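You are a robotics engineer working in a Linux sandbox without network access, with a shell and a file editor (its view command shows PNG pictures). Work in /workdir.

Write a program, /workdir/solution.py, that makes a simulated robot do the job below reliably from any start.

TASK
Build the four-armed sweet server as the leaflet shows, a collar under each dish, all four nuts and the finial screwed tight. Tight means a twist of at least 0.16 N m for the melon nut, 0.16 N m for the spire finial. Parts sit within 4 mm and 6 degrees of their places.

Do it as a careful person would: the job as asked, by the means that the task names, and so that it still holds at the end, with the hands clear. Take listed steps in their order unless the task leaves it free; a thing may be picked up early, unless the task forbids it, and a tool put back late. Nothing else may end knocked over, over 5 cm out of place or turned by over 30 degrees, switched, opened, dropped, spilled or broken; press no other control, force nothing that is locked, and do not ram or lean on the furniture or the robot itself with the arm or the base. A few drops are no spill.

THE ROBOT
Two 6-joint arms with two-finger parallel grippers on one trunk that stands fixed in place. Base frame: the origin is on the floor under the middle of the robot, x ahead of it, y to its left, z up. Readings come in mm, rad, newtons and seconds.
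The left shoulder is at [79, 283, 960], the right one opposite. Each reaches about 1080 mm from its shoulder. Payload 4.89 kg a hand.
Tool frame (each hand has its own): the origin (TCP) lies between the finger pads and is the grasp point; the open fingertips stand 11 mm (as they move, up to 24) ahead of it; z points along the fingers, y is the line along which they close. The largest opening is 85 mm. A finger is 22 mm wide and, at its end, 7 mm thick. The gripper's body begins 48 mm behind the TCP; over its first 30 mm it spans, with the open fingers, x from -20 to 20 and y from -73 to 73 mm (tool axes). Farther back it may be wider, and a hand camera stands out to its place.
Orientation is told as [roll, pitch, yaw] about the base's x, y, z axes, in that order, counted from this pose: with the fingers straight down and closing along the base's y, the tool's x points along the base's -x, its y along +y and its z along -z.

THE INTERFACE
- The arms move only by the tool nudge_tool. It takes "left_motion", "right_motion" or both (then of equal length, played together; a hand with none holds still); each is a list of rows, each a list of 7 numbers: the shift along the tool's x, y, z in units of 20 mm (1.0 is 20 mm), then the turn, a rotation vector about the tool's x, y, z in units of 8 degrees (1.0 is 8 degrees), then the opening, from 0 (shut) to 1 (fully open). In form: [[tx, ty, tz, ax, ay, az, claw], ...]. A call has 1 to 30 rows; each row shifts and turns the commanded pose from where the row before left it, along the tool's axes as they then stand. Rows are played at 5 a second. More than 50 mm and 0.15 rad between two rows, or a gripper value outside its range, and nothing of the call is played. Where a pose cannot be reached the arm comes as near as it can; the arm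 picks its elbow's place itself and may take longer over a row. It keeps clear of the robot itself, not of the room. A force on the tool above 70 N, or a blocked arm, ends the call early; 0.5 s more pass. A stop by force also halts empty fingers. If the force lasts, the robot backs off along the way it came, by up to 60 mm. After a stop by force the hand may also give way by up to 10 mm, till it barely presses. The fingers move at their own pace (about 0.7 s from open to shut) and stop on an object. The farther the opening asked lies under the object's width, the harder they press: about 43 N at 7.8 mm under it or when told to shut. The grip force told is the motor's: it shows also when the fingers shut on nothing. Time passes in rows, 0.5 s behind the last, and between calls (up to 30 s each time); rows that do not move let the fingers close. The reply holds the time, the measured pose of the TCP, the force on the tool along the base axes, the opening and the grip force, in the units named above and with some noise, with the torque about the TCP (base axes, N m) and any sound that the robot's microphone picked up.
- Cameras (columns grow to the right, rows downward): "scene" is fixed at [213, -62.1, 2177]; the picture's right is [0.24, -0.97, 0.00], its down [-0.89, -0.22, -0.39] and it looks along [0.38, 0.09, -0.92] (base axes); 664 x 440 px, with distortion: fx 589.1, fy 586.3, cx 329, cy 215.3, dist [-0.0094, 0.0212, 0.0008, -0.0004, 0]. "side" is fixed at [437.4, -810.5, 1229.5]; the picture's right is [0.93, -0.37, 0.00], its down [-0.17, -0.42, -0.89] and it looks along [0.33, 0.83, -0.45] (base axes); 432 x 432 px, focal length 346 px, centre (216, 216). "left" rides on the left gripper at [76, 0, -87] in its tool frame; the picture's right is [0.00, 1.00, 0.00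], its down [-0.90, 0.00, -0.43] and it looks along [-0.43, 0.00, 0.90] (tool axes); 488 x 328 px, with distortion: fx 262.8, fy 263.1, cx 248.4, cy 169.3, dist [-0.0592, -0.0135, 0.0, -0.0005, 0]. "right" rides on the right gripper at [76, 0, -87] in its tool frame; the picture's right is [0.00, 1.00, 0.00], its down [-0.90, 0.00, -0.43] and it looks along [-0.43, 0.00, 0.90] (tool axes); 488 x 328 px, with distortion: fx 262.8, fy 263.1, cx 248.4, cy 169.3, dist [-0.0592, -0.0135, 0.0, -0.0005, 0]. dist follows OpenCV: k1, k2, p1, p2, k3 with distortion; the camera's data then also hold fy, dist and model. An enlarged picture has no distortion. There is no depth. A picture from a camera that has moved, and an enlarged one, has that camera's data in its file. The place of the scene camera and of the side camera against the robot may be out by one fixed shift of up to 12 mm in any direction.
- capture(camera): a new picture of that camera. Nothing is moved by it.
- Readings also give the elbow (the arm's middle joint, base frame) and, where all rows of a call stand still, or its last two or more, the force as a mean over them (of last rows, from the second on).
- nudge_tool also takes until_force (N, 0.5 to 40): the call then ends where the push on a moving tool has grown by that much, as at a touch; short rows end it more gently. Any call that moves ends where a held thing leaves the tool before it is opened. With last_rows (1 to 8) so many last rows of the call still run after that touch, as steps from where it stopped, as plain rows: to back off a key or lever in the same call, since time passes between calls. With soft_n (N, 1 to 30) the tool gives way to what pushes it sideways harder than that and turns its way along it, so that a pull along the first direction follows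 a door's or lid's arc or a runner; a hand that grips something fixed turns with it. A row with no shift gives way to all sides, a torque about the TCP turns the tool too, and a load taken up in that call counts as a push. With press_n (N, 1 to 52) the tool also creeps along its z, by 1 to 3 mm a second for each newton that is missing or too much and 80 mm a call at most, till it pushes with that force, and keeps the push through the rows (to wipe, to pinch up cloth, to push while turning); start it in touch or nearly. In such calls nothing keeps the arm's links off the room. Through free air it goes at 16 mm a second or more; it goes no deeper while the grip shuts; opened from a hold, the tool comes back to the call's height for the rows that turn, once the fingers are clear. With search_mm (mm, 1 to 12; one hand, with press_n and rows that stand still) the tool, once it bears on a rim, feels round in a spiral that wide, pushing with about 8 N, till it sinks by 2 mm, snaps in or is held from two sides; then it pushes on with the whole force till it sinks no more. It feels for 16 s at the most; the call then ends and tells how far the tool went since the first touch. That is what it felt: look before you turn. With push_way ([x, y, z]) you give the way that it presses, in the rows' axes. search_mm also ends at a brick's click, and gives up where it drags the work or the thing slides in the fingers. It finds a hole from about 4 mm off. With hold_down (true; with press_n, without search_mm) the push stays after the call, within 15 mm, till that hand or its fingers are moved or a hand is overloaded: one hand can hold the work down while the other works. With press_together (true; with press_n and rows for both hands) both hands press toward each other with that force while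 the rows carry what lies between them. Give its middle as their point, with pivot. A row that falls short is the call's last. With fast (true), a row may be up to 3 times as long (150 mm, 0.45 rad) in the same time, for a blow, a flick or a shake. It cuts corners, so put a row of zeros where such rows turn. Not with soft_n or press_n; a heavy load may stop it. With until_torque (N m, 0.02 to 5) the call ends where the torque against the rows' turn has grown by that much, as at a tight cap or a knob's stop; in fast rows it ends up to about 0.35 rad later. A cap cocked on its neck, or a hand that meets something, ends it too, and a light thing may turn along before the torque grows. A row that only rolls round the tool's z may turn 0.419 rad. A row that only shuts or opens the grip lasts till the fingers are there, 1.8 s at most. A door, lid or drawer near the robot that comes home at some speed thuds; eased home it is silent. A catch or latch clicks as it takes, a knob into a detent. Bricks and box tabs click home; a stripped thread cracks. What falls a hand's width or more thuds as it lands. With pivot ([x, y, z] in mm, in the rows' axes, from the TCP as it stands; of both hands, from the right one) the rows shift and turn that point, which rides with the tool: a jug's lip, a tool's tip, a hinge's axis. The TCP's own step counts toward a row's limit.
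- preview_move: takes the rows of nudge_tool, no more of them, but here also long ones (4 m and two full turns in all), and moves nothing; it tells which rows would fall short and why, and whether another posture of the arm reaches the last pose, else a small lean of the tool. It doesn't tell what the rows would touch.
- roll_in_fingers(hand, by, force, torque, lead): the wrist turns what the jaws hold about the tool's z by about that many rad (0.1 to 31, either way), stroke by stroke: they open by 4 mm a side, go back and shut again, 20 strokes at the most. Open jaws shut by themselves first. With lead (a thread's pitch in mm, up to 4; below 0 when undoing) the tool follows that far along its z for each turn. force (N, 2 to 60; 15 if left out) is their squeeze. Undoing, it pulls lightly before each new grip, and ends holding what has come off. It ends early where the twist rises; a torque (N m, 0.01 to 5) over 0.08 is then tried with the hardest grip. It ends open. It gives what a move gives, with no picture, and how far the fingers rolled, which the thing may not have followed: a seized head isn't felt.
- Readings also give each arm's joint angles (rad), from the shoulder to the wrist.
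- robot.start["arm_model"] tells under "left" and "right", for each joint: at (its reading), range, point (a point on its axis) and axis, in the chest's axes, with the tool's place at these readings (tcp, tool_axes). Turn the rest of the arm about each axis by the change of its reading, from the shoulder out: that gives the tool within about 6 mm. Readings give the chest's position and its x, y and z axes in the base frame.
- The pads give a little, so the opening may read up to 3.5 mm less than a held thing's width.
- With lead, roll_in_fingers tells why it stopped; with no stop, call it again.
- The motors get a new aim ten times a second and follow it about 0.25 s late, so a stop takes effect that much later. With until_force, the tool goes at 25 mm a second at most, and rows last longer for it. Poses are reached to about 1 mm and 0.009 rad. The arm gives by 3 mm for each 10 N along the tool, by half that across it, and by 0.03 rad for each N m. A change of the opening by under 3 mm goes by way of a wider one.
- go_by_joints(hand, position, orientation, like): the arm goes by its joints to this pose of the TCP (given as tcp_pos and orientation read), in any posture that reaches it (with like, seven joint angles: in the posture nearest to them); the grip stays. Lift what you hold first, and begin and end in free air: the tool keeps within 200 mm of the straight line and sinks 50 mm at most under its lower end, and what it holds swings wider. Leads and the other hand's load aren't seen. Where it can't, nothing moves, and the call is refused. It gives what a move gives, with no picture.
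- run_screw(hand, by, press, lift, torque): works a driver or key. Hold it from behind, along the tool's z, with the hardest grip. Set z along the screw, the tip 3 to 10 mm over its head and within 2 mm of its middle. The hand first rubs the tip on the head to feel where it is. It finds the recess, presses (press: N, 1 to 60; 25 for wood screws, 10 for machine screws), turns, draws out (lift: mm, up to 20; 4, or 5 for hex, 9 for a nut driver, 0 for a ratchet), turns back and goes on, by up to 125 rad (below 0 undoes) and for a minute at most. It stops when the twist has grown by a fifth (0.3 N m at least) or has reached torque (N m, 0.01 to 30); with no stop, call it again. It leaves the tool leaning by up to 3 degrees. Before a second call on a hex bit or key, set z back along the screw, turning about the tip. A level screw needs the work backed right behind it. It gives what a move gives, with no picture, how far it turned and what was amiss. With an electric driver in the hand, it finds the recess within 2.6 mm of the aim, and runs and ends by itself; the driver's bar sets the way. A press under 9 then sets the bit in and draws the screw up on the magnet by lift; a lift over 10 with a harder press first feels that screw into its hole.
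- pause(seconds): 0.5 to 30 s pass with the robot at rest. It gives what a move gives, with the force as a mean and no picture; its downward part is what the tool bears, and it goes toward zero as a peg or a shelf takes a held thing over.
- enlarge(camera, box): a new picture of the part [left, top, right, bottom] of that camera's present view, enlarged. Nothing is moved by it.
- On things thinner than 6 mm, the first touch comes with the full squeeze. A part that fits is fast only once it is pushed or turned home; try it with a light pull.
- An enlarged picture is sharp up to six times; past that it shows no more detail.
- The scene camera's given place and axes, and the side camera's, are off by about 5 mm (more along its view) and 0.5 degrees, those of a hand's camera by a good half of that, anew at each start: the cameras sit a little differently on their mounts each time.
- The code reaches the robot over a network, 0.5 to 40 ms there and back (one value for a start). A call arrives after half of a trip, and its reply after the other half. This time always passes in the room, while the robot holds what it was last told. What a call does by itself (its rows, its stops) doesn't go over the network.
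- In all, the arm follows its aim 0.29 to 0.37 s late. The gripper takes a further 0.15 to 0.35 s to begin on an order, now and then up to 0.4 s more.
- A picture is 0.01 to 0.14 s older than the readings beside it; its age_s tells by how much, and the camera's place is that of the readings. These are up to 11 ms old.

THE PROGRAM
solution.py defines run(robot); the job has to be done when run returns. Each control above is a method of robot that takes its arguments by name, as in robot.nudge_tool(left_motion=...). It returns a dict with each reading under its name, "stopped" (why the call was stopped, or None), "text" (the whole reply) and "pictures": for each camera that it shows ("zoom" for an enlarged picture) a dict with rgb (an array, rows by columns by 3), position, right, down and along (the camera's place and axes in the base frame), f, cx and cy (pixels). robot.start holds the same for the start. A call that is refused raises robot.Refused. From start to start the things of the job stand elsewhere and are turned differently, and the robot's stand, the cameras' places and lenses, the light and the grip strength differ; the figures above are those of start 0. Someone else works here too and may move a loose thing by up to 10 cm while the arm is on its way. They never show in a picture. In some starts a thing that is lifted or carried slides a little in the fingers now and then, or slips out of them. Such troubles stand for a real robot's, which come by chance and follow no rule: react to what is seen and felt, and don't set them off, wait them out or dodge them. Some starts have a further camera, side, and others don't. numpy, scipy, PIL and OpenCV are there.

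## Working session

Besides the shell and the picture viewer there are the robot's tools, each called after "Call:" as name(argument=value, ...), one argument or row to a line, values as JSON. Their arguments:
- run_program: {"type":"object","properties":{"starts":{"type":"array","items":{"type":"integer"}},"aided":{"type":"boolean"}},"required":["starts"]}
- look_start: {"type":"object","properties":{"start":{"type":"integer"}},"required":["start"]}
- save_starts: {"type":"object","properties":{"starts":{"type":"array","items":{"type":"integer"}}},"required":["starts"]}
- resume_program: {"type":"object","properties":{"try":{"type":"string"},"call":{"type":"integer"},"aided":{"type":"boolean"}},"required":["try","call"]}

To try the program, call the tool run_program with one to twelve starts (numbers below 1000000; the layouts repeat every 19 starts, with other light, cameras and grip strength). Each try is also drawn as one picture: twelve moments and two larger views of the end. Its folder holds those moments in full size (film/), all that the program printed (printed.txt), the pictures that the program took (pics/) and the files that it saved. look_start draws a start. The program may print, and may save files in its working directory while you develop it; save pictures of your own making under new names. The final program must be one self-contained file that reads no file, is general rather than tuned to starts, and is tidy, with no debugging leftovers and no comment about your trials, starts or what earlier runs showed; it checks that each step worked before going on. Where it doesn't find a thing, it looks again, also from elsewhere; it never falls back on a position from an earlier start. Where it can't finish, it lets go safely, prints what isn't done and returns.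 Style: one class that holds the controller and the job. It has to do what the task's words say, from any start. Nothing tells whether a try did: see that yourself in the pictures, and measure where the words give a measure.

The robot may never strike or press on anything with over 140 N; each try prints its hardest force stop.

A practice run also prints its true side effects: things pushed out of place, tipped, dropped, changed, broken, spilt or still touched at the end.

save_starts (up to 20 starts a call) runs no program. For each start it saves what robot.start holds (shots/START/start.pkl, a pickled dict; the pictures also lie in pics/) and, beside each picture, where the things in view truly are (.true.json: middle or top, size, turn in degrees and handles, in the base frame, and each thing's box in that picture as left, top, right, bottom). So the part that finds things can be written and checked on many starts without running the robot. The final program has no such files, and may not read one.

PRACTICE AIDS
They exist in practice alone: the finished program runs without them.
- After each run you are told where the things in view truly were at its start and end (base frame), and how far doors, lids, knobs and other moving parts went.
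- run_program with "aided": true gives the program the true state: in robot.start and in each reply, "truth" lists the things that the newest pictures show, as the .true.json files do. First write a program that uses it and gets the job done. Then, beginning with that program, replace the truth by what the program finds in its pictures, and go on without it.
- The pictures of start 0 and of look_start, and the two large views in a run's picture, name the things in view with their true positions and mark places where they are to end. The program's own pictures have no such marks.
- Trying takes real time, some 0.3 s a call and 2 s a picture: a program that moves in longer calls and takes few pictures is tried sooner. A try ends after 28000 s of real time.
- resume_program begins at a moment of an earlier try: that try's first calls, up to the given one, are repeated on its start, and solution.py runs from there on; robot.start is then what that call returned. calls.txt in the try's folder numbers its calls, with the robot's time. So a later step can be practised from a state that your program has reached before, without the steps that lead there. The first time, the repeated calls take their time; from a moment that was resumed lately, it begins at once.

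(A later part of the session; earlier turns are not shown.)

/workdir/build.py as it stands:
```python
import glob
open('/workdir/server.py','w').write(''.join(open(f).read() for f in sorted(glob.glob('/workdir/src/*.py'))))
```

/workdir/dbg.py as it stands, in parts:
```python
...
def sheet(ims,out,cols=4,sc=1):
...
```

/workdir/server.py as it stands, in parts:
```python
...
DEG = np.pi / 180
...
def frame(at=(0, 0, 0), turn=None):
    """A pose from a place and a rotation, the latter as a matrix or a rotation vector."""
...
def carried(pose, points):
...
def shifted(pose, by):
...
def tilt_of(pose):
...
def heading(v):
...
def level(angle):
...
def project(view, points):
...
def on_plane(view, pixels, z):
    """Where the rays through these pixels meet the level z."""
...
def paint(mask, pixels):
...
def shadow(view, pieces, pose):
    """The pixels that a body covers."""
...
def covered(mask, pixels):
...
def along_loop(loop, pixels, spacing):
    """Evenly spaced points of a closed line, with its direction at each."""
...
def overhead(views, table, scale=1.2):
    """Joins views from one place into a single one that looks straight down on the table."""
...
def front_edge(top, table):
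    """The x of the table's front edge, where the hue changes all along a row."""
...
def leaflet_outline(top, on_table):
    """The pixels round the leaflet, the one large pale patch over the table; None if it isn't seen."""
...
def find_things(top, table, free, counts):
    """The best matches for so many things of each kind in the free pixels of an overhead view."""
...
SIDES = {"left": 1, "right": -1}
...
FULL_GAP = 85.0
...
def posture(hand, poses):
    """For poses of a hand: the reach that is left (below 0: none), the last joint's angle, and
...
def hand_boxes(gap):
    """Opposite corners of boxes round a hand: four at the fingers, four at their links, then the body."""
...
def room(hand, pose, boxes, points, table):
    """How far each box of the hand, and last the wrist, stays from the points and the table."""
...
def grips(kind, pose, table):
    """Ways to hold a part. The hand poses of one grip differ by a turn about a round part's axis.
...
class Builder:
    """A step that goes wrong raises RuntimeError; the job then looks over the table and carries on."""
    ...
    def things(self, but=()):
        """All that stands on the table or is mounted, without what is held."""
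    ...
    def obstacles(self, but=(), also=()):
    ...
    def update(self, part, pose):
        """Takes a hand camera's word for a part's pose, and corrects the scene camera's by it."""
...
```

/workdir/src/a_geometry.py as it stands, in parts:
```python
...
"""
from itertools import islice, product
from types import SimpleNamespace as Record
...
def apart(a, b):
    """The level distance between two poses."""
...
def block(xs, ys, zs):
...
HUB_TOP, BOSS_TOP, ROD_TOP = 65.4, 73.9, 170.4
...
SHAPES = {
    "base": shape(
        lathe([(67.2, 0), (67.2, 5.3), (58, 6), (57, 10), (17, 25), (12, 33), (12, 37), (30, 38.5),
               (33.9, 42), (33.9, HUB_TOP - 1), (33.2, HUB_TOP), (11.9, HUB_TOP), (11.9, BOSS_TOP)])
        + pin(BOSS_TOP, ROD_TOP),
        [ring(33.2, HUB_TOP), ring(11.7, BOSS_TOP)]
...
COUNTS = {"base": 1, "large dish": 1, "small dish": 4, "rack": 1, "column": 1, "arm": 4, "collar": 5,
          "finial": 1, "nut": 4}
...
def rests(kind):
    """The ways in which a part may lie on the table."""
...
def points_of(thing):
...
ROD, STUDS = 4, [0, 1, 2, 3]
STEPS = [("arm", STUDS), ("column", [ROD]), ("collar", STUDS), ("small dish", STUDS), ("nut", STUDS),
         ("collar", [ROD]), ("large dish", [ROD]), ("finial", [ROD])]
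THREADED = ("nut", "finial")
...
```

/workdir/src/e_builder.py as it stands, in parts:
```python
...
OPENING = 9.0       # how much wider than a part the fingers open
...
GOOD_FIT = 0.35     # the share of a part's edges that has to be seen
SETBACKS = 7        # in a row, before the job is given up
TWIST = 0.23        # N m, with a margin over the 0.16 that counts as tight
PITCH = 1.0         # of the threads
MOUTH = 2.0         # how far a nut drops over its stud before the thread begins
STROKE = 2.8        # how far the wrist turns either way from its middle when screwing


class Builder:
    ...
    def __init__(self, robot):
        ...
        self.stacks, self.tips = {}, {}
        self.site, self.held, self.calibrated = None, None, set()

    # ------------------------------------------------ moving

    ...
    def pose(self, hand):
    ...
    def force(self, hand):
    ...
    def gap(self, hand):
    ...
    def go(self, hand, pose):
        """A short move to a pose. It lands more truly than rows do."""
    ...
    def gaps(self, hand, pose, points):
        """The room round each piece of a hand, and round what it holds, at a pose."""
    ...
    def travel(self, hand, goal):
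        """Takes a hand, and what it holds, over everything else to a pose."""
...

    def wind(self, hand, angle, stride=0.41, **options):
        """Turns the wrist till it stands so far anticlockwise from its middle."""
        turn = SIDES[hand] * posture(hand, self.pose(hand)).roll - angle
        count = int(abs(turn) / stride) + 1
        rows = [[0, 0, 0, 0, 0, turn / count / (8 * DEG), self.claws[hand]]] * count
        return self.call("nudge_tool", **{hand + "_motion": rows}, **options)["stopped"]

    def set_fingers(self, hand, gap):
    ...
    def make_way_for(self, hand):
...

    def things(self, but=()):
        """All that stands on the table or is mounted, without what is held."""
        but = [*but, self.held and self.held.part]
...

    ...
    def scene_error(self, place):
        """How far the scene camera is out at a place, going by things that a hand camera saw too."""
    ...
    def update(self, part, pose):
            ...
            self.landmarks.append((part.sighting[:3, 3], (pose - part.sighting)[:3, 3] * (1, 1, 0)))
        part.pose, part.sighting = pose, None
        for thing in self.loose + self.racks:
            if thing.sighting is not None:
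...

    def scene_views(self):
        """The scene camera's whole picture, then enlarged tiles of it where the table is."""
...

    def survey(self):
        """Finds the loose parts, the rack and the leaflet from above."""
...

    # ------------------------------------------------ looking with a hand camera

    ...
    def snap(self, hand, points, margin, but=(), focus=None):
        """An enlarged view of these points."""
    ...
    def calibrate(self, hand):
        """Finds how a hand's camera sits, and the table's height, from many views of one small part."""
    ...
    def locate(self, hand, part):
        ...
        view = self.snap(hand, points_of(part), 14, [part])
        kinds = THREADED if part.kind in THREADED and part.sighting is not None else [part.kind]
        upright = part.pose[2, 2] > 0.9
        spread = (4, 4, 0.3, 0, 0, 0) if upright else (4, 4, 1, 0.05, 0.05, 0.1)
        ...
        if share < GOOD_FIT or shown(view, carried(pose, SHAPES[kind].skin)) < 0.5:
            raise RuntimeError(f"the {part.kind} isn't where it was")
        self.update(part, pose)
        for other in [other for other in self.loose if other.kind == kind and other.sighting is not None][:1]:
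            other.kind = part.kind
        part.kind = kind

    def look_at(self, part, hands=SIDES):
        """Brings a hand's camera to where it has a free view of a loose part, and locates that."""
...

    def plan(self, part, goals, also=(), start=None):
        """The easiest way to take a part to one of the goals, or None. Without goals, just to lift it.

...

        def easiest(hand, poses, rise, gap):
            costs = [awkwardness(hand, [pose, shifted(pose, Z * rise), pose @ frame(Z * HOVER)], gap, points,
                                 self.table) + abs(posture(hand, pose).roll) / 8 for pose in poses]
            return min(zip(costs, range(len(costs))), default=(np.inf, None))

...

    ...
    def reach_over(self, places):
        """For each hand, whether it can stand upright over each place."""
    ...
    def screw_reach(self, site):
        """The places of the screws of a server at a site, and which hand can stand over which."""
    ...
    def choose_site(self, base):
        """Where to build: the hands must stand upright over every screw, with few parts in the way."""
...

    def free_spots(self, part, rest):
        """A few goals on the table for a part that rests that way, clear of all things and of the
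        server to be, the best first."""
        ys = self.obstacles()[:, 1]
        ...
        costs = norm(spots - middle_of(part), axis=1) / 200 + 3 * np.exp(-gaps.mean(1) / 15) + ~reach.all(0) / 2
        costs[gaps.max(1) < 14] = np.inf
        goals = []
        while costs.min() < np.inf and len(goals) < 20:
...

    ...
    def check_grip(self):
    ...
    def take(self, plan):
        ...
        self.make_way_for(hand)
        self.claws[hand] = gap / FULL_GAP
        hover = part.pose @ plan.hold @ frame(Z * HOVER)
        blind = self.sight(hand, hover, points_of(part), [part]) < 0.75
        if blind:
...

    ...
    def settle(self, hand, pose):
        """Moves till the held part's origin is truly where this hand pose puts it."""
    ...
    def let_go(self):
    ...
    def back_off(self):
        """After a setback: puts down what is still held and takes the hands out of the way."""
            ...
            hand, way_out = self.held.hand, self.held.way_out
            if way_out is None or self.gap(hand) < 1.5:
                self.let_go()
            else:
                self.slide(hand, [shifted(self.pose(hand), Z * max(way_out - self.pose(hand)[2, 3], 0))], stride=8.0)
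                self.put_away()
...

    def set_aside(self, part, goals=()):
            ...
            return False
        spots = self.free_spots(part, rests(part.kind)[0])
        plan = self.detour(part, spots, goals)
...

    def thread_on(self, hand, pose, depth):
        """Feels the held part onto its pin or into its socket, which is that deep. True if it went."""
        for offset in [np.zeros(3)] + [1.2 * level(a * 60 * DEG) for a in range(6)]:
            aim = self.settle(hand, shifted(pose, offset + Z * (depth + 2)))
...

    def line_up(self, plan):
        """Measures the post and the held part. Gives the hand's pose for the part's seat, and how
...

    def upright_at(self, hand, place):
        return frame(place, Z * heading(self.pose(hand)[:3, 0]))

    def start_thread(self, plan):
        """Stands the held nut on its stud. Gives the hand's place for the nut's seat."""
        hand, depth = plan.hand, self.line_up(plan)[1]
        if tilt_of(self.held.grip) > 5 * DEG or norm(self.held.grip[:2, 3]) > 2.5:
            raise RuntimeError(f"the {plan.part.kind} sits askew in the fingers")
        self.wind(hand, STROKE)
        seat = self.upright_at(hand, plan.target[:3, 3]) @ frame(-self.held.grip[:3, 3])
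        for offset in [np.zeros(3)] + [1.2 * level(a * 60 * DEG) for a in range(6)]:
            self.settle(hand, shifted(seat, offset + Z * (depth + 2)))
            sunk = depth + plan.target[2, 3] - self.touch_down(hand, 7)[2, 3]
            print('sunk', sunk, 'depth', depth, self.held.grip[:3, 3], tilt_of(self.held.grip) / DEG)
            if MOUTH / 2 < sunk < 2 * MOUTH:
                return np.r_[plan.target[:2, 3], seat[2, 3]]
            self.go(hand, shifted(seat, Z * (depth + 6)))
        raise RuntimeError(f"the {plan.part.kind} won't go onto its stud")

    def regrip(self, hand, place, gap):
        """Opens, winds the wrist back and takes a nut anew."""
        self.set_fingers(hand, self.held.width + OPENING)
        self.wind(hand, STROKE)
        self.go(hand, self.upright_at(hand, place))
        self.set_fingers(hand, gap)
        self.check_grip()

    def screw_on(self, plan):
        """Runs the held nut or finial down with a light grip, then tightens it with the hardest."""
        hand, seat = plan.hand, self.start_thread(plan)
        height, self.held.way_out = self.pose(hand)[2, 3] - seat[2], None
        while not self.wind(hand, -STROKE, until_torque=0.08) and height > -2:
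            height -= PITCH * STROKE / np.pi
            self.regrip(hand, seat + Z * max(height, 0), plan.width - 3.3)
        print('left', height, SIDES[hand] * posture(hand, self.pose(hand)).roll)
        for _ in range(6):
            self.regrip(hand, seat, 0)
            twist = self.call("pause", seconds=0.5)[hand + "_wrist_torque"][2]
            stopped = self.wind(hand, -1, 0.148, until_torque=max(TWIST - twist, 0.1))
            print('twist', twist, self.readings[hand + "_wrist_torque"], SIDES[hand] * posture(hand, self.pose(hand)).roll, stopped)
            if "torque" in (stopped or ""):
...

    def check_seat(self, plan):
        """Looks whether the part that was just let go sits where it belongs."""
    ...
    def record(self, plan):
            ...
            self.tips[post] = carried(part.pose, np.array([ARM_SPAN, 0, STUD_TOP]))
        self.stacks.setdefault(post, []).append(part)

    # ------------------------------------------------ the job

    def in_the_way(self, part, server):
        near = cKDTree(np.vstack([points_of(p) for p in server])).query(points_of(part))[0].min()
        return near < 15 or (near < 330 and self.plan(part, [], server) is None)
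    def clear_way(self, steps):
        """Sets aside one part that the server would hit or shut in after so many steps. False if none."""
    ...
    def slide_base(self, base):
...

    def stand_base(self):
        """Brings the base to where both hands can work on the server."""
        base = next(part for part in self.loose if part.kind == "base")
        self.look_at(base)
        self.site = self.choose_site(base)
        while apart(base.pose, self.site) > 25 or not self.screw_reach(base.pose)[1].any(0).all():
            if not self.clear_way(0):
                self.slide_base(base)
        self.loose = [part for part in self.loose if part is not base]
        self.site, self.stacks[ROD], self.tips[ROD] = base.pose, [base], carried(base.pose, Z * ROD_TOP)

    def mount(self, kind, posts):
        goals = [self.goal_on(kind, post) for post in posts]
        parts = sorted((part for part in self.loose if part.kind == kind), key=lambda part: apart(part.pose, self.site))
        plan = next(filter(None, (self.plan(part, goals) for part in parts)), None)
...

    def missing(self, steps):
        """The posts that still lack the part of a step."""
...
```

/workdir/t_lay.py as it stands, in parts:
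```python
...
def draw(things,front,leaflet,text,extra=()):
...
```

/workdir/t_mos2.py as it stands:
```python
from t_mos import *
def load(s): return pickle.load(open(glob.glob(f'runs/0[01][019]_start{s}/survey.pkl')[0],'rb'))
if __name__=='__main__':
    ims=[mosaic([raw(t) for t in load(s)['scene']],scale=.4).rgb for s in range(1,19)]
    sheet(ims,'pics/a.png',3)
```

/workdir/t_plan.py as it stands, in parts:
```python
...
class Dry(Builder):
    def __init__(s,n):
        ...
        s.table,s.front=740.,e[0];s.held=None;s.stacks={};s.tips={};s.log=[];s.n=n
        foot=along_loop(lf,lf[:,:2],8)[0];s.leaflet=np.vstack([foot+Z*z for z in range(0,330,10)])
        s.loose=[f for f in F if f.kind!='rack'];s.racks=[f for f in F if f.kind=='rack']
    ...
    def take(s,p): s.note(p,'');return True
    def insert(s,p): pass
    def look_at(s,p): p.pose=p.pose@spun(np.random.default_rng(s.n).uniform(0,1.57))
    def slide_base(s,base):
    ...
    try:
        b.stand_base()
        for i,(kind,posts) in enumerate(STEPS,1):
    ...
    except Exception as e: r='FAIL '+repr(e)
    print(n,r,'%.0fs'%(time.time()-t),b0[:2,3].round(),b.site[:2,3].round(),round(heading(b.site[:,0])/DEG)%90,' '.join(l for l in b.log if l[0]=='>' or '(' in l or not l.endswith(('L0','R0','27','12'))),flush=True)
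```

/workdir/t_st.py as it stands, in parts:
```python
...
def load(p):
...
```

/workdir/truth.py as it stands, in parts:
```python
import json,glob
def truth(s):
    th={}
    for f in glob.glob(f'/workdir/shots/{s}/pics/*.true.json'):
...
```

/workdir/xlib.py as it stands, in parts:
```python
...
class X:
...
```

```bash
cd /workdir
python - <<'E'
p='src/e_builder.py';s=open(p).read()
a=s.index('    def upright_at(');b=s.index('    def check_seat(')
s=s[:a]+'''    def upright_at(self, hand, place):
        return frame(place, Z * heading(self.pose(hand)[:3, 0]))

    def start_thread(self, plan):
        """Presses the held nut over its stud. Gives the hand's place for the nut's seat."""
        hand, depth = plan.hand, self.line_up(plan)[1]
        if tilt_of(self.held.grip) > 5 * DEG or norm(self.held.grip[:2, 3]) > 2.5:
            raise RuntimeError(f"the {plan.part.kind} sits askew in the fingers")
        self.wind(hand, STROKE)
        seat = self.upright_at(hand, plan.target[:3, 3]) @ frame(-self.held.grip[:3, 3])
        for offset in NUDGES:
            aim = self.settle(hand, shifted(seat, offset + Z * (depth + 2)))
            for sunk in (3.5, 5.5, 7):
                self.go(hand, shifted(aim, -Z * sunk))
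                print('sunk', sunk, round((self.pose(hand) - seat)[2, 3], 2), self.force(hand), round(depth, 1), self.held.grip[:3, 3])
                if (self.pose(hand) - seat)[2, 3] < THREAD + 1:
                    return np.r_[plan.target[:2, 3], seat[2, 3]]
            self.go(hand, shifted(seat, Z * (depth + 6)))
        raise RuntimeError(f"the {plan.part.kind} won't go onto its stud")

    def regrip(self, hand, place, gap):
        """Opens, winds the wrist back and takes a nut anew."""
        self.set_fingers(hand, self.held.width + OPENING)
        self.wind(hand, STROKE)
        self.go(hand, self.upright_at(hand, place))
        self.set_fingers(hand, gap)
        self.check_grip()

    def tighten(self, hand, seat):
        """Turns on with the hardest grip till the twist is felt, then till the fingers slip. It never
        turns back while it grips, as a stop by torque would: that loosens the nut."""
        for _ in range(3):
            self.regrip(hand, seat, 0)
            for angle in np.arange(STROKE - 0.17, 1 - STROKE, -0.17):
                self.wind(hand, angle, 0.1, rest=3)
                print('twist', round(angle, 2), self.readings[hand + "_wrist_torque"], self.readings[hand + "_gripper_force"])
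                if self.readings[hand + "_wrist_torque"][2] > TWIST:
                    self.wind(hand, angle - 0.8, 0.1)
                    return
        raise RuntimeError(f"the {self.held.part.kind} doesn't get tight")

    def screw_on(self, plan):
        """Runs the held nut or finial down with a light grip, and tightens it."""
        hand, seat = plan.hand, self.start_thread(plan)
        height, self.held.way_out = THREAD, None
        while not self.wind(hand, -STROKE, until_torque=0.08) and height > -2:
            height -= PITCH * STROKE / np.pi
            self.regrip(hand, seat + Z * max(height, 0), plan.width - 3.3)
        print('left', height, SIDES[hand] * posture(hand, self.pose(hand)).roll)
        self.tighten(hand, seat)
        self.let_go()

'''+s[b:]
s=s.replace('''TWIST = 0.23        # N m, with a margin over the 0.16 that counts as tight
PITCH = 1.0         # of the threads
MOUTH = 2.0         # how far a nut drops over its stud before the thread begins
''','''TWIST = 0.21        # N m, with a margin over the 0.16 that counts as tight
PITCH = 1.0         # of the threads
THREAD = 6.1        # how far above its seat a nut's thread takes
''')
s=s.replace('''STROKE = 2.8        # how far the wrist turns either way from its middle when screwing
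''','''STROKE = 2.8        # how far the wrist turns either way from its middle when screwing
NUDGES = [np.zeros(3)] + [1.2 * level(a * 60 * DEG) for a in range(6)]  # where to feel for a pin
''')
s=s.replace("for offset in [np.zeros(3)] + [1.2 * level(a * 60 * DEG) for a in range(6)]:","for offset in NUDGES:")
s=s.replace('''    def wind(self, hand, angle, stride=0.41, **options):
        """Turns the wrist till it stands so far anticlockwise from its middle."""
''','''    def wind(self, hand, angle, stride=0.41, rest=0, **options):
        """Turns the wrist till it stands so far anticlockwise from its middle, and rests for some rows."""
''')
s=s.replace('''        rows = [[0, 0, 0, 0, 0, turn / count / (8 * DEG), self.claws[hand]]] * count
''','''        rows = [[0, 0, 0, 0, 0, step / (8 * DEG), self.claws[hand]] for step in [turn / count] * count + [0] * rest]
''')
open(p,'w').write(s)
E
python build.py; cat t_lay.py; cat /tmp/plan.txt | cut -c1-260
```

```text
from dbg import *
import sys
def draw(things,front,leaflet,text,extra=()):
    im=np.full((230,480,3),255,np.uint8)
    px=lambda p:np.c_[240-p[:,1]/3.2,(1200-p[:,0])/3.2].astype(int)
    cv2.line(im,(0,int((1200-front)/3.2)),(480,int((1200-front)/3.2)),(0,0,0))
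    col={'base':(200,120,0),'rack':(0,150,0),'arm':(255,0,0),'column':(120,0,120),'collar':(0,0,0),'nut':(0,0,255),'finial':(0,160,255)}
    for pts,c in list(extra)+[(leaflet,(150,150,150))]+[(points_of(t),col.get(t.kind,(130,170,170))) for t in things]:
        u=px(pts);u=u[(u>=0).all(1)&(u[:,0]<480)&(u[:,1]<230)];im[u[:,1],u[:,0]]=c
    for s in (1,-1): cv2.circle(im,(int(240-s*420/3.2),int(1140/3.2)),int(895/3.2),(200,200,255))
    cv2.putText(im,text,(3,14),0,.5,(0,0,0));return im
if __name__=='__main__':
    ims=[]
    for n in range(19):
        e,lf,F=pickle.load(open(f'shots/{n}/found.pkl','rb'))
        ims.append(draw(F,e[0],along_loop(lf,lf[:,:2],4)[0],str(n)))
    sheet(ims,'pics/lay.png',4)
5 ok 43s [ 780. -119.] [ 780. -119.] 72 armR7 armR7 armR7 >armR0 armR7 collaL7 collaR7 collaL38
6 ok 92s [857.  57.] [694. 100.] 33 >smallL27 >nutR0 >slidel armR22 >armR38 armR7 >armR22 armR7 >armR1 >armR38 armL30 collaL7 >nutR14 collaL7
9 FAIL RuntimeError('no arm can be brought to the server') 10s [810. -64.] [700. -20.] 78 >slider armR7 armR7 armR7
15 FAIL RuntimeError('no nut can be brought to the server') 155s [ 912. -125.] [753.  80.] 47 >smallR27 >collaR0 >slider armR7 >armR0 >armR30(9) armR7 >armR22 armR7 >armR14 armL38 columR7 collaR7
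18 ok 62s [ 826. -169.] [ 701. -140.] 36 >smallL27 >collaL0 >slider armR7 armR14 >armR38 armR7 >armR7 armR7 collaL7
7 ok 117s [870. -42.] [792.   0.] 41 >smallL27 >smallL27 >slider armR7 armR7 armR7 >armR0 armL14 columR7 collaL38 collaR7 >nutR7 >nutR14 collaL7
10 ok 55s [ 937. -219.] [ 658. -100.] 86 >smallR27 >armR30 >collaR0 >slider armL7 armR7 armR7 >armR7 armR7 collaR7 collaL7
12 ok 74s [802.  -4.] [735. -40.] 53 >slider armR14 armR7 armR7 armR7 collaR14 collaL30 >nutR46
16 ok 81s [791.  99.] [665. -20.] 51 >columR0 >armR0 >slidel armR14 armR14 armR7 >armL22 armL7 collaL14 collaL7 >nutL14 >nutL38
17 ok 75s [800. 102.] [748.  80.] 46 >nutL0 >slidel armR7 armL7 armR7 >armR7 armL22 collaR7 collaR30 collaL7
0 ok 73s [920.  16.] [718.  20.] 87 >smallL27 >columR0 >collaL0 >finiaR0 >nutR0 >slider armL7 armL7 >armR30 armR7 >armR30 armR7 collaL7
1 ok 69s [ 796. -138.] [648. -40.] 61 >smallL27 >columR0 >slider armR7 >armR7 armR7 >armR7 armR7 >armR14 armR7 collaR14 collaR22
2 ok 78s [903. -37.] [678.  40.] 24 >smallL27 >nutR0 >nutL0 >slidel armR7 armR7 armR22 armR7 collaL7 >nutR22
3 ok 61s [734.  18.] [734.  18.] 8 armR14 armR7 armR7 >armR22 armR7 collaL14 collaL38 collaL7 >smallL27 >nutR0
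4 ok 79s [763.  17.] [738.  60.] 55 >slidel armL7 armR7 armR7 >armR22 armL7 columR22 collaL7 collaL7 >nutR14
8 ok 73s [864. -27.] [702. -20.] 29 >smallL27 >nutR0 >nutL0 >slidel armR7 armR14 armR7 >armR46 armR7 collaL7 collaL38
11 ok 61s [ 844. -117.] [ 658. -100.] 12 >smallR27 >nutR0 >slidel armR7 armR7 armR14 armR7 collaL7 collaL7
13 ok 63s [ 800. -102.] [712. -20.] 3 >collaL0 >slidel armR7 armR7 >armR14 armR7 >armR22 armR7 collaL7
14 ok 63s [ 911. -234.] [652. -20.] 75 >smallL27 >smallL27 >columR0 >slider armR14 armR14 >armR7 armR7 >armR7 armR7 collaR14
```

```bash
cd /workdir && sed -i 's/    def insert(s,p): pass/    def insert(s,p): pass\n    def screw_on(s,p): pass\n    def check_seat(s,p): pass/' t_plan.py && python - <<'E'
s=open('t_plan.py').read()
s=s.replace("    print(n,r,","    pickle.dump(vars(b),open(f'/tmp/dry{n}.pkl','wb'))\n    print(n,r,")
open('t_plan.py','w').write(s)
E
(python t_plan.py 9 & python t_plan.py 15; wait) | cut -c1-300; cat > t_show.py <<'E'
from t_lay import *
ims=[]
for n in sys.argv[1:]:
    b=Builder.__new__(Builder);vars(b).update(pickle.load(open(f'/tmp/dry{n}.pkl' if n.isdigit() else 'runs/'+n,'rb')))
    ims.append(cv2.resize(draw(b.things(),b.front,b.leaflet,n),None,fx=2,fy=2))
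sheet(ims,'pics/lay.png',1)
E
python t_show.py 9 15
```

```text
9 FAIL RuntimeError('no arm can be brought to the server') 9s [810. -64.] [700. -20.] 78 >slider armR7 armR7 armR7
15 FAIL RuntimeError('no nut can be brought to the server') 143s [ 912. -125.] [753.  80.] 47 >smallR27 >collaR0 >slider armR7 >armR0 >armR30(9) armR7 >armR22 armR7 >armR14 armL38 columR7 collaR7
```

View /workdir/pics/lay.png

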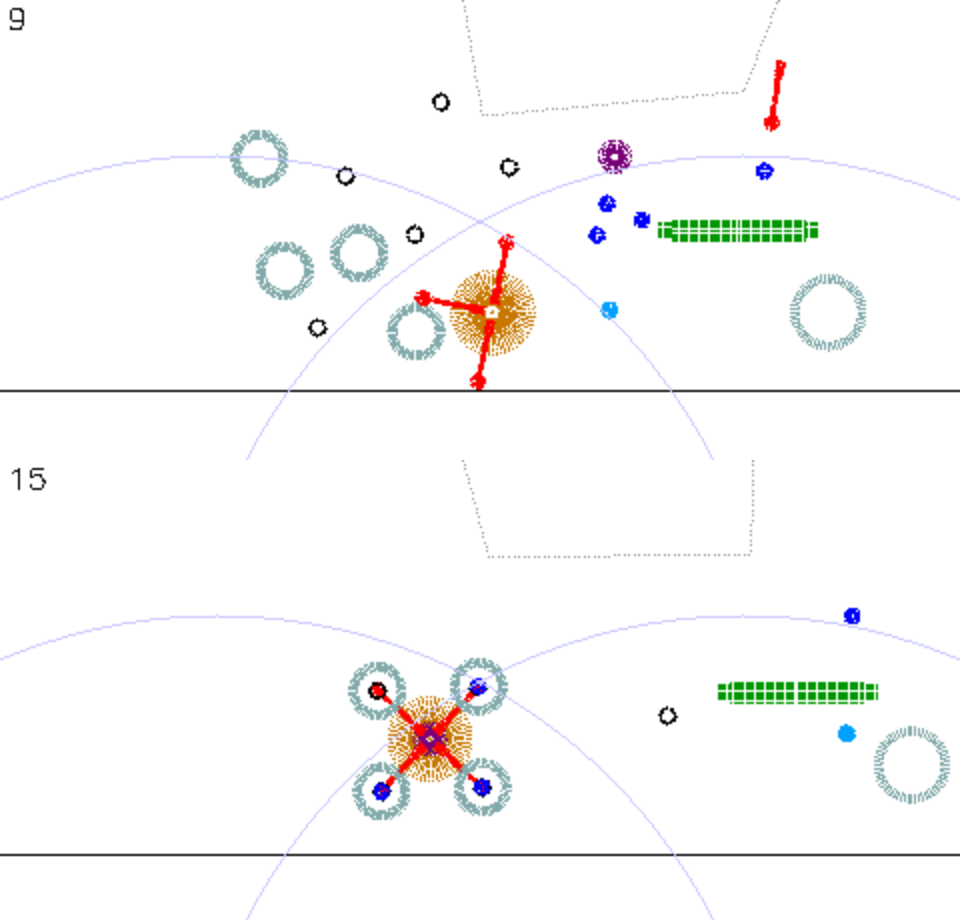

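```bash
cd /workdir && cat > /tmp/t9.py <<'E'
import sys;sys.path.insert(0,'/workdir')
from t_plan import *
b=Dry.__new__(Dry);vars(b).update(pickle.load(open('/tmp/dry9.pkl','rb')))
p=[x for x in b.loose if x.kind=='arm'][0];print(p.pose.round(2))
pts=b.obstacles([p])
for g in grips('arm',p.pose,740):
    q=g.poses[0];ps=np.array([q,shifted(q,Z*LIFT),q@frame(Z*HOVER)]);po=posture('right',ps)
    if po.slack.max()>-25: print(g.width,round(g.cost,1),round(tilt_of(q)/DEG),po.slack.round(),po.roll.round(2),room('right',q,hand_boxes(g.width+9),pts,740).round())
print(b.plan(p,[]))
E
python /tmp/t9.py | cut -c1-200
```

```text
[[  -0.99   -0.16    0.01 1094.41]
 [   0.16   -0.99   -0.02 -480.45]
 [   0.02   -0.02    1.    741.11]
 [   0.      0.      0.      1.  ]]
22.9 4.0 1 [-25. -28. -33.] [-1.61 -1.61 -1.61] [22. 21. 25. 25. 25. 25. 25. 25. 25. 13. 22. 16.]
22.9 4.0 1 [-25. -28. -33.] [1.54 1.54 1.54] [21. 22. 25. 25. 25. 25. 25. 25. 25. 13. 10. 16.]
22.9 4.4 7 [-22. -25. -30.] [1.5 1.5 1.5] [21. 22. 25. 25. 25. 25. 25. 25. 25. 24. 13. 25.]
22.9 4.4 7 [-22. -25. -30.] [-1.64 -1.64 -1.65] [22. 21. 25. 25. 25. 25. 25. 25. 25. 24. 25. 25.]
22.9 4.7 14 [-20. -23. -27.] [1.47 1.47 1.45] [21. 22. 25. 25. 25. 25. 25. 25. 25. 25. 17. 25.]
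9.3 0.7 14 [-18. -20.  -8.] [-0.03 -0.03 -0.04] [17. 17. 22. 23.  8. 25.  0. 25. 18.  8. 25. 23.]
22.9 4.7 14 [-20. -23. -27.] [-1.67 -1.67 -1.69] [22. 21. 25. 25. 25. 25. 25. 25. 25. 25. 25. 25.]
22.9 5.2 22 [-19. -21. -26.] [1.43 1.43 1.4 ] [21. 22. 25. 25. 25. 25. 25. 25. 25. 25. 21. 25.]
9.3 1.2 22 [13. 12. 32.] [-0.03 -0.03 -0.03] [17. 17. 22. 22. 10. 25.  0. 25. 19. 11. 25. 25.]
22.9 5.2 22 [-19. -21. -26.] [-1.72 -1.72 -1.74] [22. 21. 25. 25. 25. 25. 25. 25. 25. 25. 25. 25.]
22.9 5.6 30 [-18. -20. -25.] [1.38 1.38 1.34] [21. 22. 25. 25. 25. 25. 25. 25. 25. 25. 25. 25.]
9.3 1.6 30 [39. 39. 69.] [-0.03 -0.03 -0.03] [17. 17. 22. 22. 11. 25.  0. 25. 21. 14. 25. 25.]
22.9 5.6 30 [-18. -20. -25.] [-1.76 -1.76 -1.8 ] [22. 21. 25. 25. 25. 25. 25. 25. 25. 25. 25. 25.]
22.9 6.0 38 [-19. -21. -27.] [1.32 1.32 1.27] [21. 22. 25. 25. 25. 25. 25. 25. 25. 25. 25. 25.]
9.3 2.0 38 [60. 61. 99.] [-0.02 -0.02 -0.03] [17. 17. 22. 22. 12. 25.  0. 25. 25. 21. 20. 25.]
22.9 6.0 38 [-19. -21. -27.] [-1.82 -1.82 -1.87] [22. 21. 25. 25. 25. 25. 25. 25. 25. 25. 25. 25.]
22.9 6.4 46 [-22. -23. -31.] [1.25 1.25 1.19] [21. 22. 25. 25. 25. 25. 25. 25. 25. 25. 25. 25.]
9.3 2.4 46 [ 75.  77. 122.] [-0.02 -0.02 -0.02] [17. 17. 22. 21. 13. 25.  0. 25. 25. 25.  1. 25.]
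22.9 6.4 46 [-22. -23. -31.] [-1.89 -1.89 -1.95] [22. 21. 25. 25. 25. 25. 25. 25. 25. 25. 25. 25.]
None
```

```bash
cd /workdir && cat >> /tmp/t9.py <<'E'
print('---')
for g in grips('arm',p.pose,740):
    q=g.poses[0]
    if g.width<10 and round(tilt_of(q)/DEG)==38 and posture('right',q).slack>0:
        bx=hand_boxes(18.3)[6];print(bx,q.round(2));l=carried(inv(q),pts);m=((l>bx[0])&(l<bx[1])).all(1);print(pts[m][:5])
E
python /tmp/t9.py | sed -n '/---/,$p'; python mont.py pics/a.png 1 1.5 shots/9/pics/000_scene.png
```

```text
---
[[-20.    10.15  23.62]
 [ 20.    62.    95.  ]] [[   0.78    0.16   -0.61 1051.91]
 [  -0.13    0.99    0.08 -474.38]
 [   0.62    0.02    0.79  783.25]
 [   0.      0.      0.      1.  ]]
[[1053.77 -420.11  810.  ]
 [1053.77 -420.11  820.  ]]
```

View /workdir/pics/a.png

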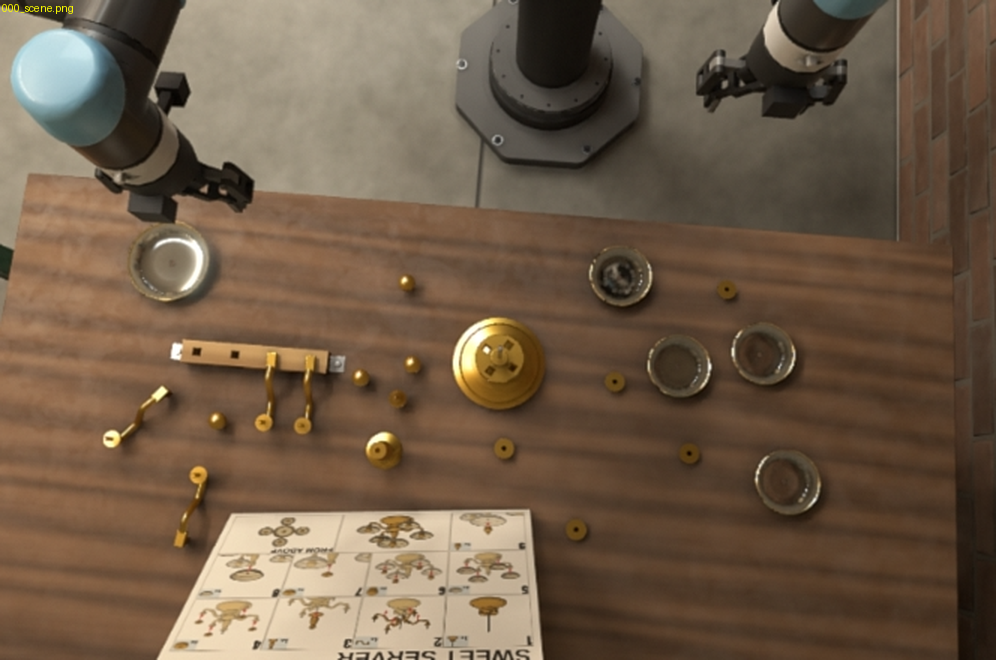

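```bash
cd /workdir && cat > /tmp/t.py <<'E'
import sys;sys.path.insert(0,'/workdir')
from dbg import *
for n in range(19):
    e,lf,F=pickle.load(open(f'shots/{n}/found.pkl','rb'))
    eye=np.array(pickle.load(open(f'shots/{n}/start.pkl','rb'))['pictures']['scene']['position'])
    q=cv2.approxPolyDP(lf[:,:2].astype(np.float32),6,True)[:,0]
    if len(q)!=4: print(n,len(q));continue
    q=q[np.argsort(q[:,0])];f=q[:2][np.argsort(q[:2,1])];bk=q[2:][np.argsort(q[2:,1])]
    t=np.linalg.solve(np.c_[bk[0]-f[0],f[1]-bk[1]],f[1]-f[0]);P=f[0]+t[0]*(bk[0]-f[0])
    print(n,f.round().ravel(),'w',norm(f[0]-f[1]).round(),'lean',np.degrees(np.arctan((eye[:2]-P)/(eye[2]-740))).round(1),'yaw',round(np.degrees(heading(f[1]-f[0]))-90,1))
E
python /tmp/t.py
```

```text
0 [1082.   18. 1058.  439.] w 421.0 lean [26.   0.1] yaw 3.2
1 [1042. -293. 1077.  129.] w 424.0 lean [30.6 -3.1] yaw -4.6
2 [1020. -178. 1022.  240.] w 418.0 lean [30.7 -0.3] yaw -0.2
3 [1051. -102. 1117.  312.] w 420.0 lean [30.2 -5. ] yaw -9.0
4 [1056. -269. 1042.  150.] w 419.0 lean [29.9  1.5] yaw 1.9
5 [1043. -329. 1018.   89.] w 419.0 lean [29.8  2.2] yaw 3.5
6 [1083. -114. 1043.  301.] w 417.0 lean [30.9  3. ] yaw 5.5
7 [1075. -404. 1022.   11.] w 418.0 lean [30.5  4.5] yaw 7.2
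8 [1112. -289. 1091.  130.] w 420.0 lean [31.8  2. ] yaw 3.0
9 5
10 [1082. -457. 1093.  -34.] w 423.0 lean [29.2 -0.3] yaw -1.5
11 [1081. -404. 1053.   13.] w 418.0 lean [30.2  2.2] yaw 3.8
12 [1039. -242. 1028.  178.] w 420.0 lean [30.2  1.2] yaw 1.5
13 [1062. -322. 1082.   99.] w 421.0 lean [31.3 -1.5] yaw -2.6
14 [1078. -348. 1043.   70.] w 419.0 lean [31.1  3. ] yaw 4.8
15 [1049. -433. 1045.  -15.] w 418.0 lean [29.8  0.2] yaw 0.6
16 5
17 [1080. -133. 1043.  288.] w 422.0 lean [29.9  3.2] yaw 5.0
18 5
```

```bash
cd /workdir && cat t_mos.py | head -40; cat t_find.py; cat runs/010_start1/solution.py; cat dbg.py
```

```text
from dbg import *
import sys
def raw(z):
    R=Rotation.from_matrix(np.array([z['right'],z['down'],z['along']]).T).as_matrix()
    return Record(pose=frame(z['position'],R),f=z['f'],centre=np.array([z['cx'],z['cy']]),rgb=z['rgb'])
def mosaic(views,xs=(480,1260),ys=(-860,800),table=740,scale=1.2):
    eye=views[0].pose[:3,3]
    size=(int((ys[1]-ys[0])*scale),int((xs[1]-xs[0])*scale))
    top=Record(pose=frame(eye,np.c_[-Y,-X,-Z]),f=scale*(eye[2]-table),centre=scale*np.array([ys[1]-eye[1],xs[1]-eye[0]]))
    grid=on_plane(top,np.dstack(np.meshgrid(*map(np.arange,size))),table)
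    top.rgb=np.zeros((*size[::-1],3),np.uint8);top.hidden=np.ones(size[::-1],np.uint8)
    for v in views:
        px=project(v,grid); m=in_picture(v,px,-1.5)
        top.rgb[m]=sample(v.rgb,px)[m]; top.hidden[m]=0
    top.tones=tones(top.rgb)
    return top
if __name__=='__main__':
    d=pickle.load(open('runs/009_start0/survey.pkl','rb'))
    v=mosaic([raw(t) for t in d['scene']])
    Image.fromarray(v.rgb).save('pics/a.png')
    sheet([h[1]['rgb'] for h in d['hand']],'pics/b.png',4)
from t_mos2 import *
from truth import truth
import time
NAMES={'sweet server base':'base','scroll arm':'arm','leaf collar':'collar','small sweet dish':'small dish','large sweet dish':'large dish','flanged column':'column'}
def raw2(t):
    v=raw(t);v.hidden=np.zeros(v.rgb.shape[:2],np.uint8);return v
def survey(s):
    d=load(s);top=overhead([raw2(t) for t in [d['full']]+d['scene']],740)
    fr,ri,le=front_edge(top,740),-899,839
    g=on_plane(top,np.dstack(np.meshgrid(*map(np.arange,top.rgb.shape[1::-1]))),740)
    on=(g[...,0]>fr-25)&(g[...,1]>ri)&(g[...,1]<le)&(top.hidden==0)
    lf=leaflet_outline(top,on);m=np.zeros_like(top.hidden)
    if lf is not None: paint(m,lf)
    return top,(fr,ri,le),lf,find_things(top,740,on&(cv2.dilate(m,np.ones((7,7)))==0),COUNTS)
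if __name__=='__main__':
    ims=[];out={}
    for s in map(int,sys.argv[1:]):
        t0=time.time();top,e,lf,F=survey(s);out[s]=(e,None if lf is None else on_plane(top,lf,740),F)
        pickle.dump(out[s],open(f'shots/{s}/found.pkl','wb'))
        err=[];bad=[]
        for t in truth(s):
            k=NAMES[t['name']];c=[(carried(f.pose,np.array([48.7,0,24]))if k=='arm' else f.pose[:3,3])[:2]-t['centre'][:2] for f in F if f.kind==k]
            c=min(c,key=norm) if c else np.array([99,99]); err.append(c)
        err=np.array(err);med=np.median(err,0)
        print(s,'%.0fs'%(time.time()-t0),np.round(e),len(F),'off',med,'max %.1f'%norm(err-med,axis=1).max(),' '.join('%s%.2f'%(k[:3],min([f.score for f in F if f.kind==k]+[9])) for k in COUNTS))
        im=overlay(top,[(SHAPES[f.kind],f.pose) for f in F])
        for f in F: cv2.putText(im,f.kind[:3],tuple(project(top,f.pose[:3,3]).astype(int)+[18,0]),0,.7,(0,255,0),2)
        if lf is not None: cv2.polylines(im,[lf],True,(255,0,0),3)
        cv2.polylines(im,[project(top,np.array([[1240,e[1],740],[e[0],e[1],740],[e[0],e[2],740],[1240,e[2],740]])).astype(int)],False,(255,0,0),2)
        Image.fromarray(im).save(f'pics/f{s}.png')
import sys; sys.path.insert(0,'/workdir')
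from xlib import *
import pickle
def run(robot):
    out={'scene':[],'hand':[]}
    last=dict(robot.start)
    def go(h,p,o):
        r=robot.go_by_joints(hand=h,position=list(p),orientation=list(o),like=list(last[h+'_joint angles'])); last.update(r)
    go('left',(400,520,1020),(0,0,0)); go('right',(400,-520,1020),(0,0,0))
    c=robot.start['pictures']['scene']
    R=np.array([c['right'],c['down'],c['along']])
    g=np.array([[x,y,740] for x in range(520,1200,20) for y in range(-800,760,20)])
    q=(g-c['position'])@R.T; uv=q[:,:2]/q[:,2:]*c['f']+[c['cx'],c['cy']]
    cells={(int(u//166),int(v//110)) for u,v in uv if 0<=u<664 and 0<=v<440}
    out['full']=robot.capture(camera='scene')['pictures']['scene']
    for i,j in sorted(cells):
        out['scene'].append(robot.enlarge(camera='scene',box=[i*166,j*110,i*166+166,j*110+110])['pictures']['zoom'])
    for h,ys in(('left',(420,130)),('right',(-150,-480))):
        for y in ys:
            go(h,(730,y,1080),(0,0,0)); robot.pause(seconds=0.5)
            r=robot.enlarge(camera=h,box=[0,0,488,328]); z=r['pictures']['zoom']
            out['hand'].append((h,z,r.get(h+'_tcp_pos'),r.get(h+'_orientation')))
        go(h,(400,520 if h=='left' else -520,1020),(0,0,0))
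    pickle.dump(out,open('survey.pkl','wb'))
import pickle,json,glob
from server import *
from PIL import Image
np.set_printoptions(precision=2,suppress=True,linewidth=200)
def mkview(z,d=np.zeros(6)):
    R=Rotation.from_matrix(np.array([z['right'],z['down'],z['along']]).T).as_matrix()
    return Record(pose=frame(z['position'],R)@frame(d[:3],d[3:]),f=z['f'],centre=np.array([z['cx'],z['cy']]),rgb=z['rgb'],tones=tones(z['rgb']),hidden=np.zeros(z['rgb'].shape[:2],np.uint8))
def overlay(v,items,text='',sc=1):
    im=cv2.resize(np.ascontiguousarray(v.rgb),None,fx=sc,fy=sc,interpolation=cv2.INTER_CUBIC)
    for k,(body,pose) in enumerate(items):
        for u in project(v,carried(pose,outline(v,body,pose)[0])):
            cv2.circle(im,tuple(int(round(c*16)) for c in (u+.5)*sc-.5),12,[(255,0,255),(0,255,255),(0,0,255)][k%3],-1,cv2.LINE_AA,4)
    cv2.putText(im,text,(3,14),0,.45,(0,255,0))
    return im
def sheet(ims,out,cols=4,sc=1):
    h=max(i.shape[0] for i in ims);w=max(i.shape[1] for i in ims)
    o=np.zeros((h*((len(ims)+cols-1)//cols),w*cols,3),np.uint8)
    for k,i in enumerate(ims): o[k//cols*h:k//cols*h+i.shape[0],k%cols*w:k%cols*w+i.shape[1]]=i
    if sc!=1: o=cv2.resize(o,None,fx=sc,fy=sc,interpolation=cv2.INTER_AREA)
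    Image.fromarray(o).save(out)
```

```bash
cd /workdir && python - <<'E'
p='src/e_builder.py';s=open(p).read()
def rep(a,b):
    global s
    assert s.count(a)==1,(s.count(a),a)
    s=s.replace(a,b)
def cut(a,b,new):
    global s
    i=s.index(a);j=s.index(b,i);s=s[:i]+new+s[j:]
rep('''SETBACKS = 7        # in a row, before the job is given up
''','''PATIENCE = 30       # so many actions may pass with no part mounted; a setback counts as three
''')
rep('''        self.site, self.held, self.calibrated = None, None, set()
''','''        self.site, self.held, self.calibrated = None, None, set()
        self.cleared, self.tried = None, []
''')
rep('''        part.pose, part.sighting = pose, None
''','''        part.pose, part.sighting, part.sure = pose, None, True
''')
cut('    def survey(self):','    # ------------------------------------------------ looking with','''    def lacking(self):
        """How many things of each kind aren't accounted for."""
        return Counter(COUNTS) - Counter(thing.kind for thing in self.things())

    def map_table(self, top):
        """Finds the table's front edge and the leaflet, which leans back."""
        self.front = front_edge(top, self.table)
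        corners = leaflet_outline(top, self.open_table(top, lambda place: 0))
        if corners is not None:
            foot = along_loop(on_plane(top, corners, self.table), corners, 8)[0]
            self.leaflet = np.vstack([foot + (0.4 * z, 0, z) for z in range(0, 330, 10)])

    def open_table(self, top, error):
        """The pixels of an overhead view that show the table and none of the known things."""
        taken = top.hidden.copy()
        for thing in self.things():
            taken |= shadow(top, SHAPES[thing.kind].pieces, shifted(thing.pose, -error(thing.pose[:3, 3])))
        if len(self.leaflet):
            paint(taken, project(top, self.leaflet[self.leaflet[:, 2] < self.leaflet[0, 2] + 1]))
        xs = on_plane(top, np.c_[np.zeros(len(taken)), np.arange(len(taken))], self.table)[:, :1]
        return (xs > self.front - 25) & (cv2.dilate(taken, np.ones((7, 7))) == 0)

    def add_things(self, top, error=None):
        """Adds what an overhead view shows of the lacking things. The scene camera's has an error."""
        for thing in find_things(top, self.table, self.open_table(top, error or np.zeros_like), self.lacking()):
            thing.sighting, thing.table, thing.sure = error and thing.pose, self.table, False
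            thing.pose = shifted(thing.pose, error(thing.pose[:3, 3])) if error else thing.pose
            (self.racks if thing.kind == "rack" else self.loose).append(thing)

    def survey(self):
        """Finds the loose parts from above. Those that the server hides are taken to be where they were.
        For any that are lacking then, the hands' cameras search the table."""
        top = overhead(self.scene_views(), self.table)
        if self.front is None:
            self.map_table(top)
        if self.mounted() == 1:
            self.stacks, self.tips = {}, {}
        known, self.loose, self.cleared = self.loose, [], None
        screened = ~self.open_table(top, self.scene_error)
        self.loose = [part for part in known if part.sure is not None and covered(
            screened, project(top, points_of(part) - self.scene_error(part.pose[:3, 3]))).mean() > 0.3]
        self.add_things(top, self.scene_error)
        for hand, x, y in product(SIDES, (560, 780), (430, 130)):
            if self.lacking():
                self.make_way_for(hand)
                self.travel(hand, frame((x, y * SIDES[hand], self.table + 270)))
                view = self.snap(hand, block((x, x + 400), (-900, 900), [self.table]), 0, self.things())
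                self.add_things(overhead([view], self.table))
        if self.lacking():
            print("Not found: " + ", ".join(self.lacking()))

''')
rep('''        kinds = THREADED if part.kind in THREADED and part.sighting is not None else [part.kind]
''','''        kinds = THREADED if part.kind in THREADED and not part.sure else [part.kind]
''')
rep('''            raise RuntimeError(f"the {part.kind} isn't where it was")
        self.update(part, pose)
        for other in [other for other in self.loose if other.kind == kind and other.sighting is not None][:1]:
''','''            part.sure = None
            raise RuntimeError(f"the {part.kind} isn't where it was")
        self.update(part, pose)
        for other in [other for other in self.loose if other.kind == kind and not other.sure][:1]:
''')
rep('''    def things(self, but=()):
''','''    def mounted(self):
        return sum(map(len, self.stacks.values()))

    def things(self, but=()):
''')
rep('''                                 self.table) + abs(posture(hand, pose).roll) / 8 for pose in poses]
''','''                                 self.table) + abs(posture(hand, pose).roll) / 8 + self.doubt(pose) for pose in poses]
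''')
rep('''    def plan(self, part, goals, also=(), start=None):
''','''    def doubt(self, pose):
        """A cost for a hand pose like those of late attempts that came to nothing."""
        return 2 * sum(apart(pose, other) < 20 and norm(pose[:3, :3] - other[:3, :3]) < 0.6 for other in self.tried)

    def plan(self, part, goals, also=(), start=None):
''')
rep('''        self.claws[hand] = gap / FULL_GAP
        hover = part.pose''','''        self.claws[hand] = gap / FULL_GAP
        self.tried.append(part.pose @ plan.hold)
        hover = part.pose''')
rep('''    def free_spots(self, part, rest):
        """A few goals on the table for a part that rests that way, clear of all things and of the
        server to be, the best first."""''','''    def free_spots(self, part, rest, onward=()):
        """A few goals on the table for a part that rests that way, clear of all things and of the
        server to be. The best come first: those of a hand that also reaches an onward goal."""''')
rep('''        costs[gaps.max(1) < 14] = np.inf
''','''        if onward:
            costs += 5 * ~reach[self.reach_over([goal.poses[0][:3, 3] + Z * 60 for goal in onward]).any(1)].any(0)
        costs[gaps.max(1) < 14] = np.inf
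''')
rep("spots = self.free_spots(part, rests(part.kind)[0])","spots = self.free_spots(part, rests(part.kind)[0], goals)")
rep('''            if way_out is None or self.gap(hand) < 1.5:
                self.let_go()
''','''            if way_out is None or self.gap(hand) < 1.5:
                self.held.part.sure = None
                self.let_go()
''')
rep('''        self.stacks.setdefault(post, []).append(part)
''','''        self.stacks.setdefault(post, []).append(part)
        self.tried = []
''')
cut('    def stand_base(self):','    def mount(self','''    def stand_base(self):
        """One action toward having the base where the hands can work on the server."""
        base = self.loose_parts("base")[0]
        if not base.sure:
            self.look_at(base)
            self.site = self.choose_site(base)
        if apart(base.pose, self.site) < 25 and self.screw_reach(base.pose)[1].any(0).all():
            self.loose = [part for part in self.loose if part is not base]
            self.site, self.stacks[ROD], self.tips[ROD] = base.pose, [base], carried(base.pose, Z * ROD_TOP)
        elif not self.clear_way(0):
            self.slide_base(base)

''')
rep('''    def in_the_way(self, part, server):
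''','''    def loose_parts(self, kind):
        parts = [part for part in self.loose if part.kind == kind]
        if not parts:
            raise RuntimeError(f"no {kind} is in sight")
        return parts

    def in_the_way(self, part, server):
''')
rep('''sorted((part for part in self.loose if part.kind == kind), key''','''sorted(self.loose_parts(kind), key''')
cut('    def missing(self, steps):','def run(robot):','''    def missing(self):
        """The steps that aren't done: their numbers, their parts and the posts that lack them."""
        steps = [(step, kind, [post for post in posts if kind not in [part.kind for part in self.stacks.get(post, [])]])
                 for step, (kind, posts) in enumerate(STEPS, 1)]
        return [step for step in steps if step[2]]

    def act(self):
        """Does the next thing that the job needs."""
        step, kind, posts = self.missing()[0]
        if self.calibrated != set(SIDES):
            self.calibrate(min(set(SIDES) - self.calibrated))
        elif not self.stacks:
            self.stand_base()
        elif self.cleared == step or not self.clear_way(step):
            self.cleared = step
            self.mount(kind, posts)

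    def run(self):
        patience, most, upset = PATIENCE, 0, True
        while self.missing() and patience > 0:
            try:
                if upset:
                    self.back_off()
                    self.survey()
                self.act()
                upset = False
            except (RuntimeError, self.robot.Refused) as trouble:
                print(f"Setback: {trouble}")
                upset = True
            patience = PATIENCE if self.mounted() > most else patience - (3 if upset else 1)
            most = max(most, self.mounted())
        try:
            self.back_off()
        except (RuntimeError, self.robot.Refused) as trouble:
            print(f"The hands aren't clear: {trouble}")
        left = [f"{len(posts)} x {kind}" for _, kind, posts in self.missing()]
        print("Not done, still to be mounted: " + ", ".join(left) if left else "The sweet server is built.")


''')
open(p,'w').write(s)
p='src/a_geometry.py';s=open(p).read()
rep("from itertools import","from collections import Counter\nfrom itertools import")
open(p,'w').write(s)
s=open('t_plan.py').read()
rep("s.leaflet=np.vstack([foot+Z*z for z in range(0,330,10)])","s.leaflet=np.vstack([foot+(0.4*z,0,z) for z in range(0,330,10)]);s.tried=[];s.cleared=None;s.calibrated=set(SIDES)\n        for f in F: f.sure=False")
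rep("def look_at(s,p): ","def look_at(s,p): p.sure=True;")
cut("        b.stand_base()","        r='ok'","        for k in range(70):\n            if b.missing(): b.act()\n        assert not b.missing()\n")
open('t_plan.py','w').write(s)
E
python build.py; (python t_plan.py 9 & python t_plan.py 15; wait) | cut -c1-300
python - <<'E'
from truth import truth
for n in (9,6): print([(t['centre'],t['foot_top_z'],t['tilt']) for t in truth(n) if 'arm' in t['name']])
E
```

```text
9 ok 39s [810. -64.] [700. -20.] 78 >slider armR7 armR7 armR7 armR38 columR14 collaR22 collaL7 collaL38
15 ok 81s [ 912. -125.] [753.  80.] 47 >smallR27 >collaR0 >slider armR7 >armR0 >armR30(9) armR7 >armR22 armR7 >armR14 armL38 columR7 collaR7 >nutR7 collaR7
[([874.0, -388.0, 766.0], [738.0, 793.0], 1), ([874.0, -333.0, 766.0], [738.0, 793.0], 1), ([924.0, -569.0, 764.0], [737.0, 791.0], 1), ([1041.0, -476.0, 764.0], [737.0, 791.0], 1)]
[([928.0, -414.0, 749.0], [732.0, 766.0], 84), ([1001.0, -170.0, 764.0], [737.0, 791.0], 1), ([1003.0, -270.0, 764.0], [737.0, 791.0], 1), ([1005.0, -71.0, 764.0], [737.0, 791.0], 1)]
```

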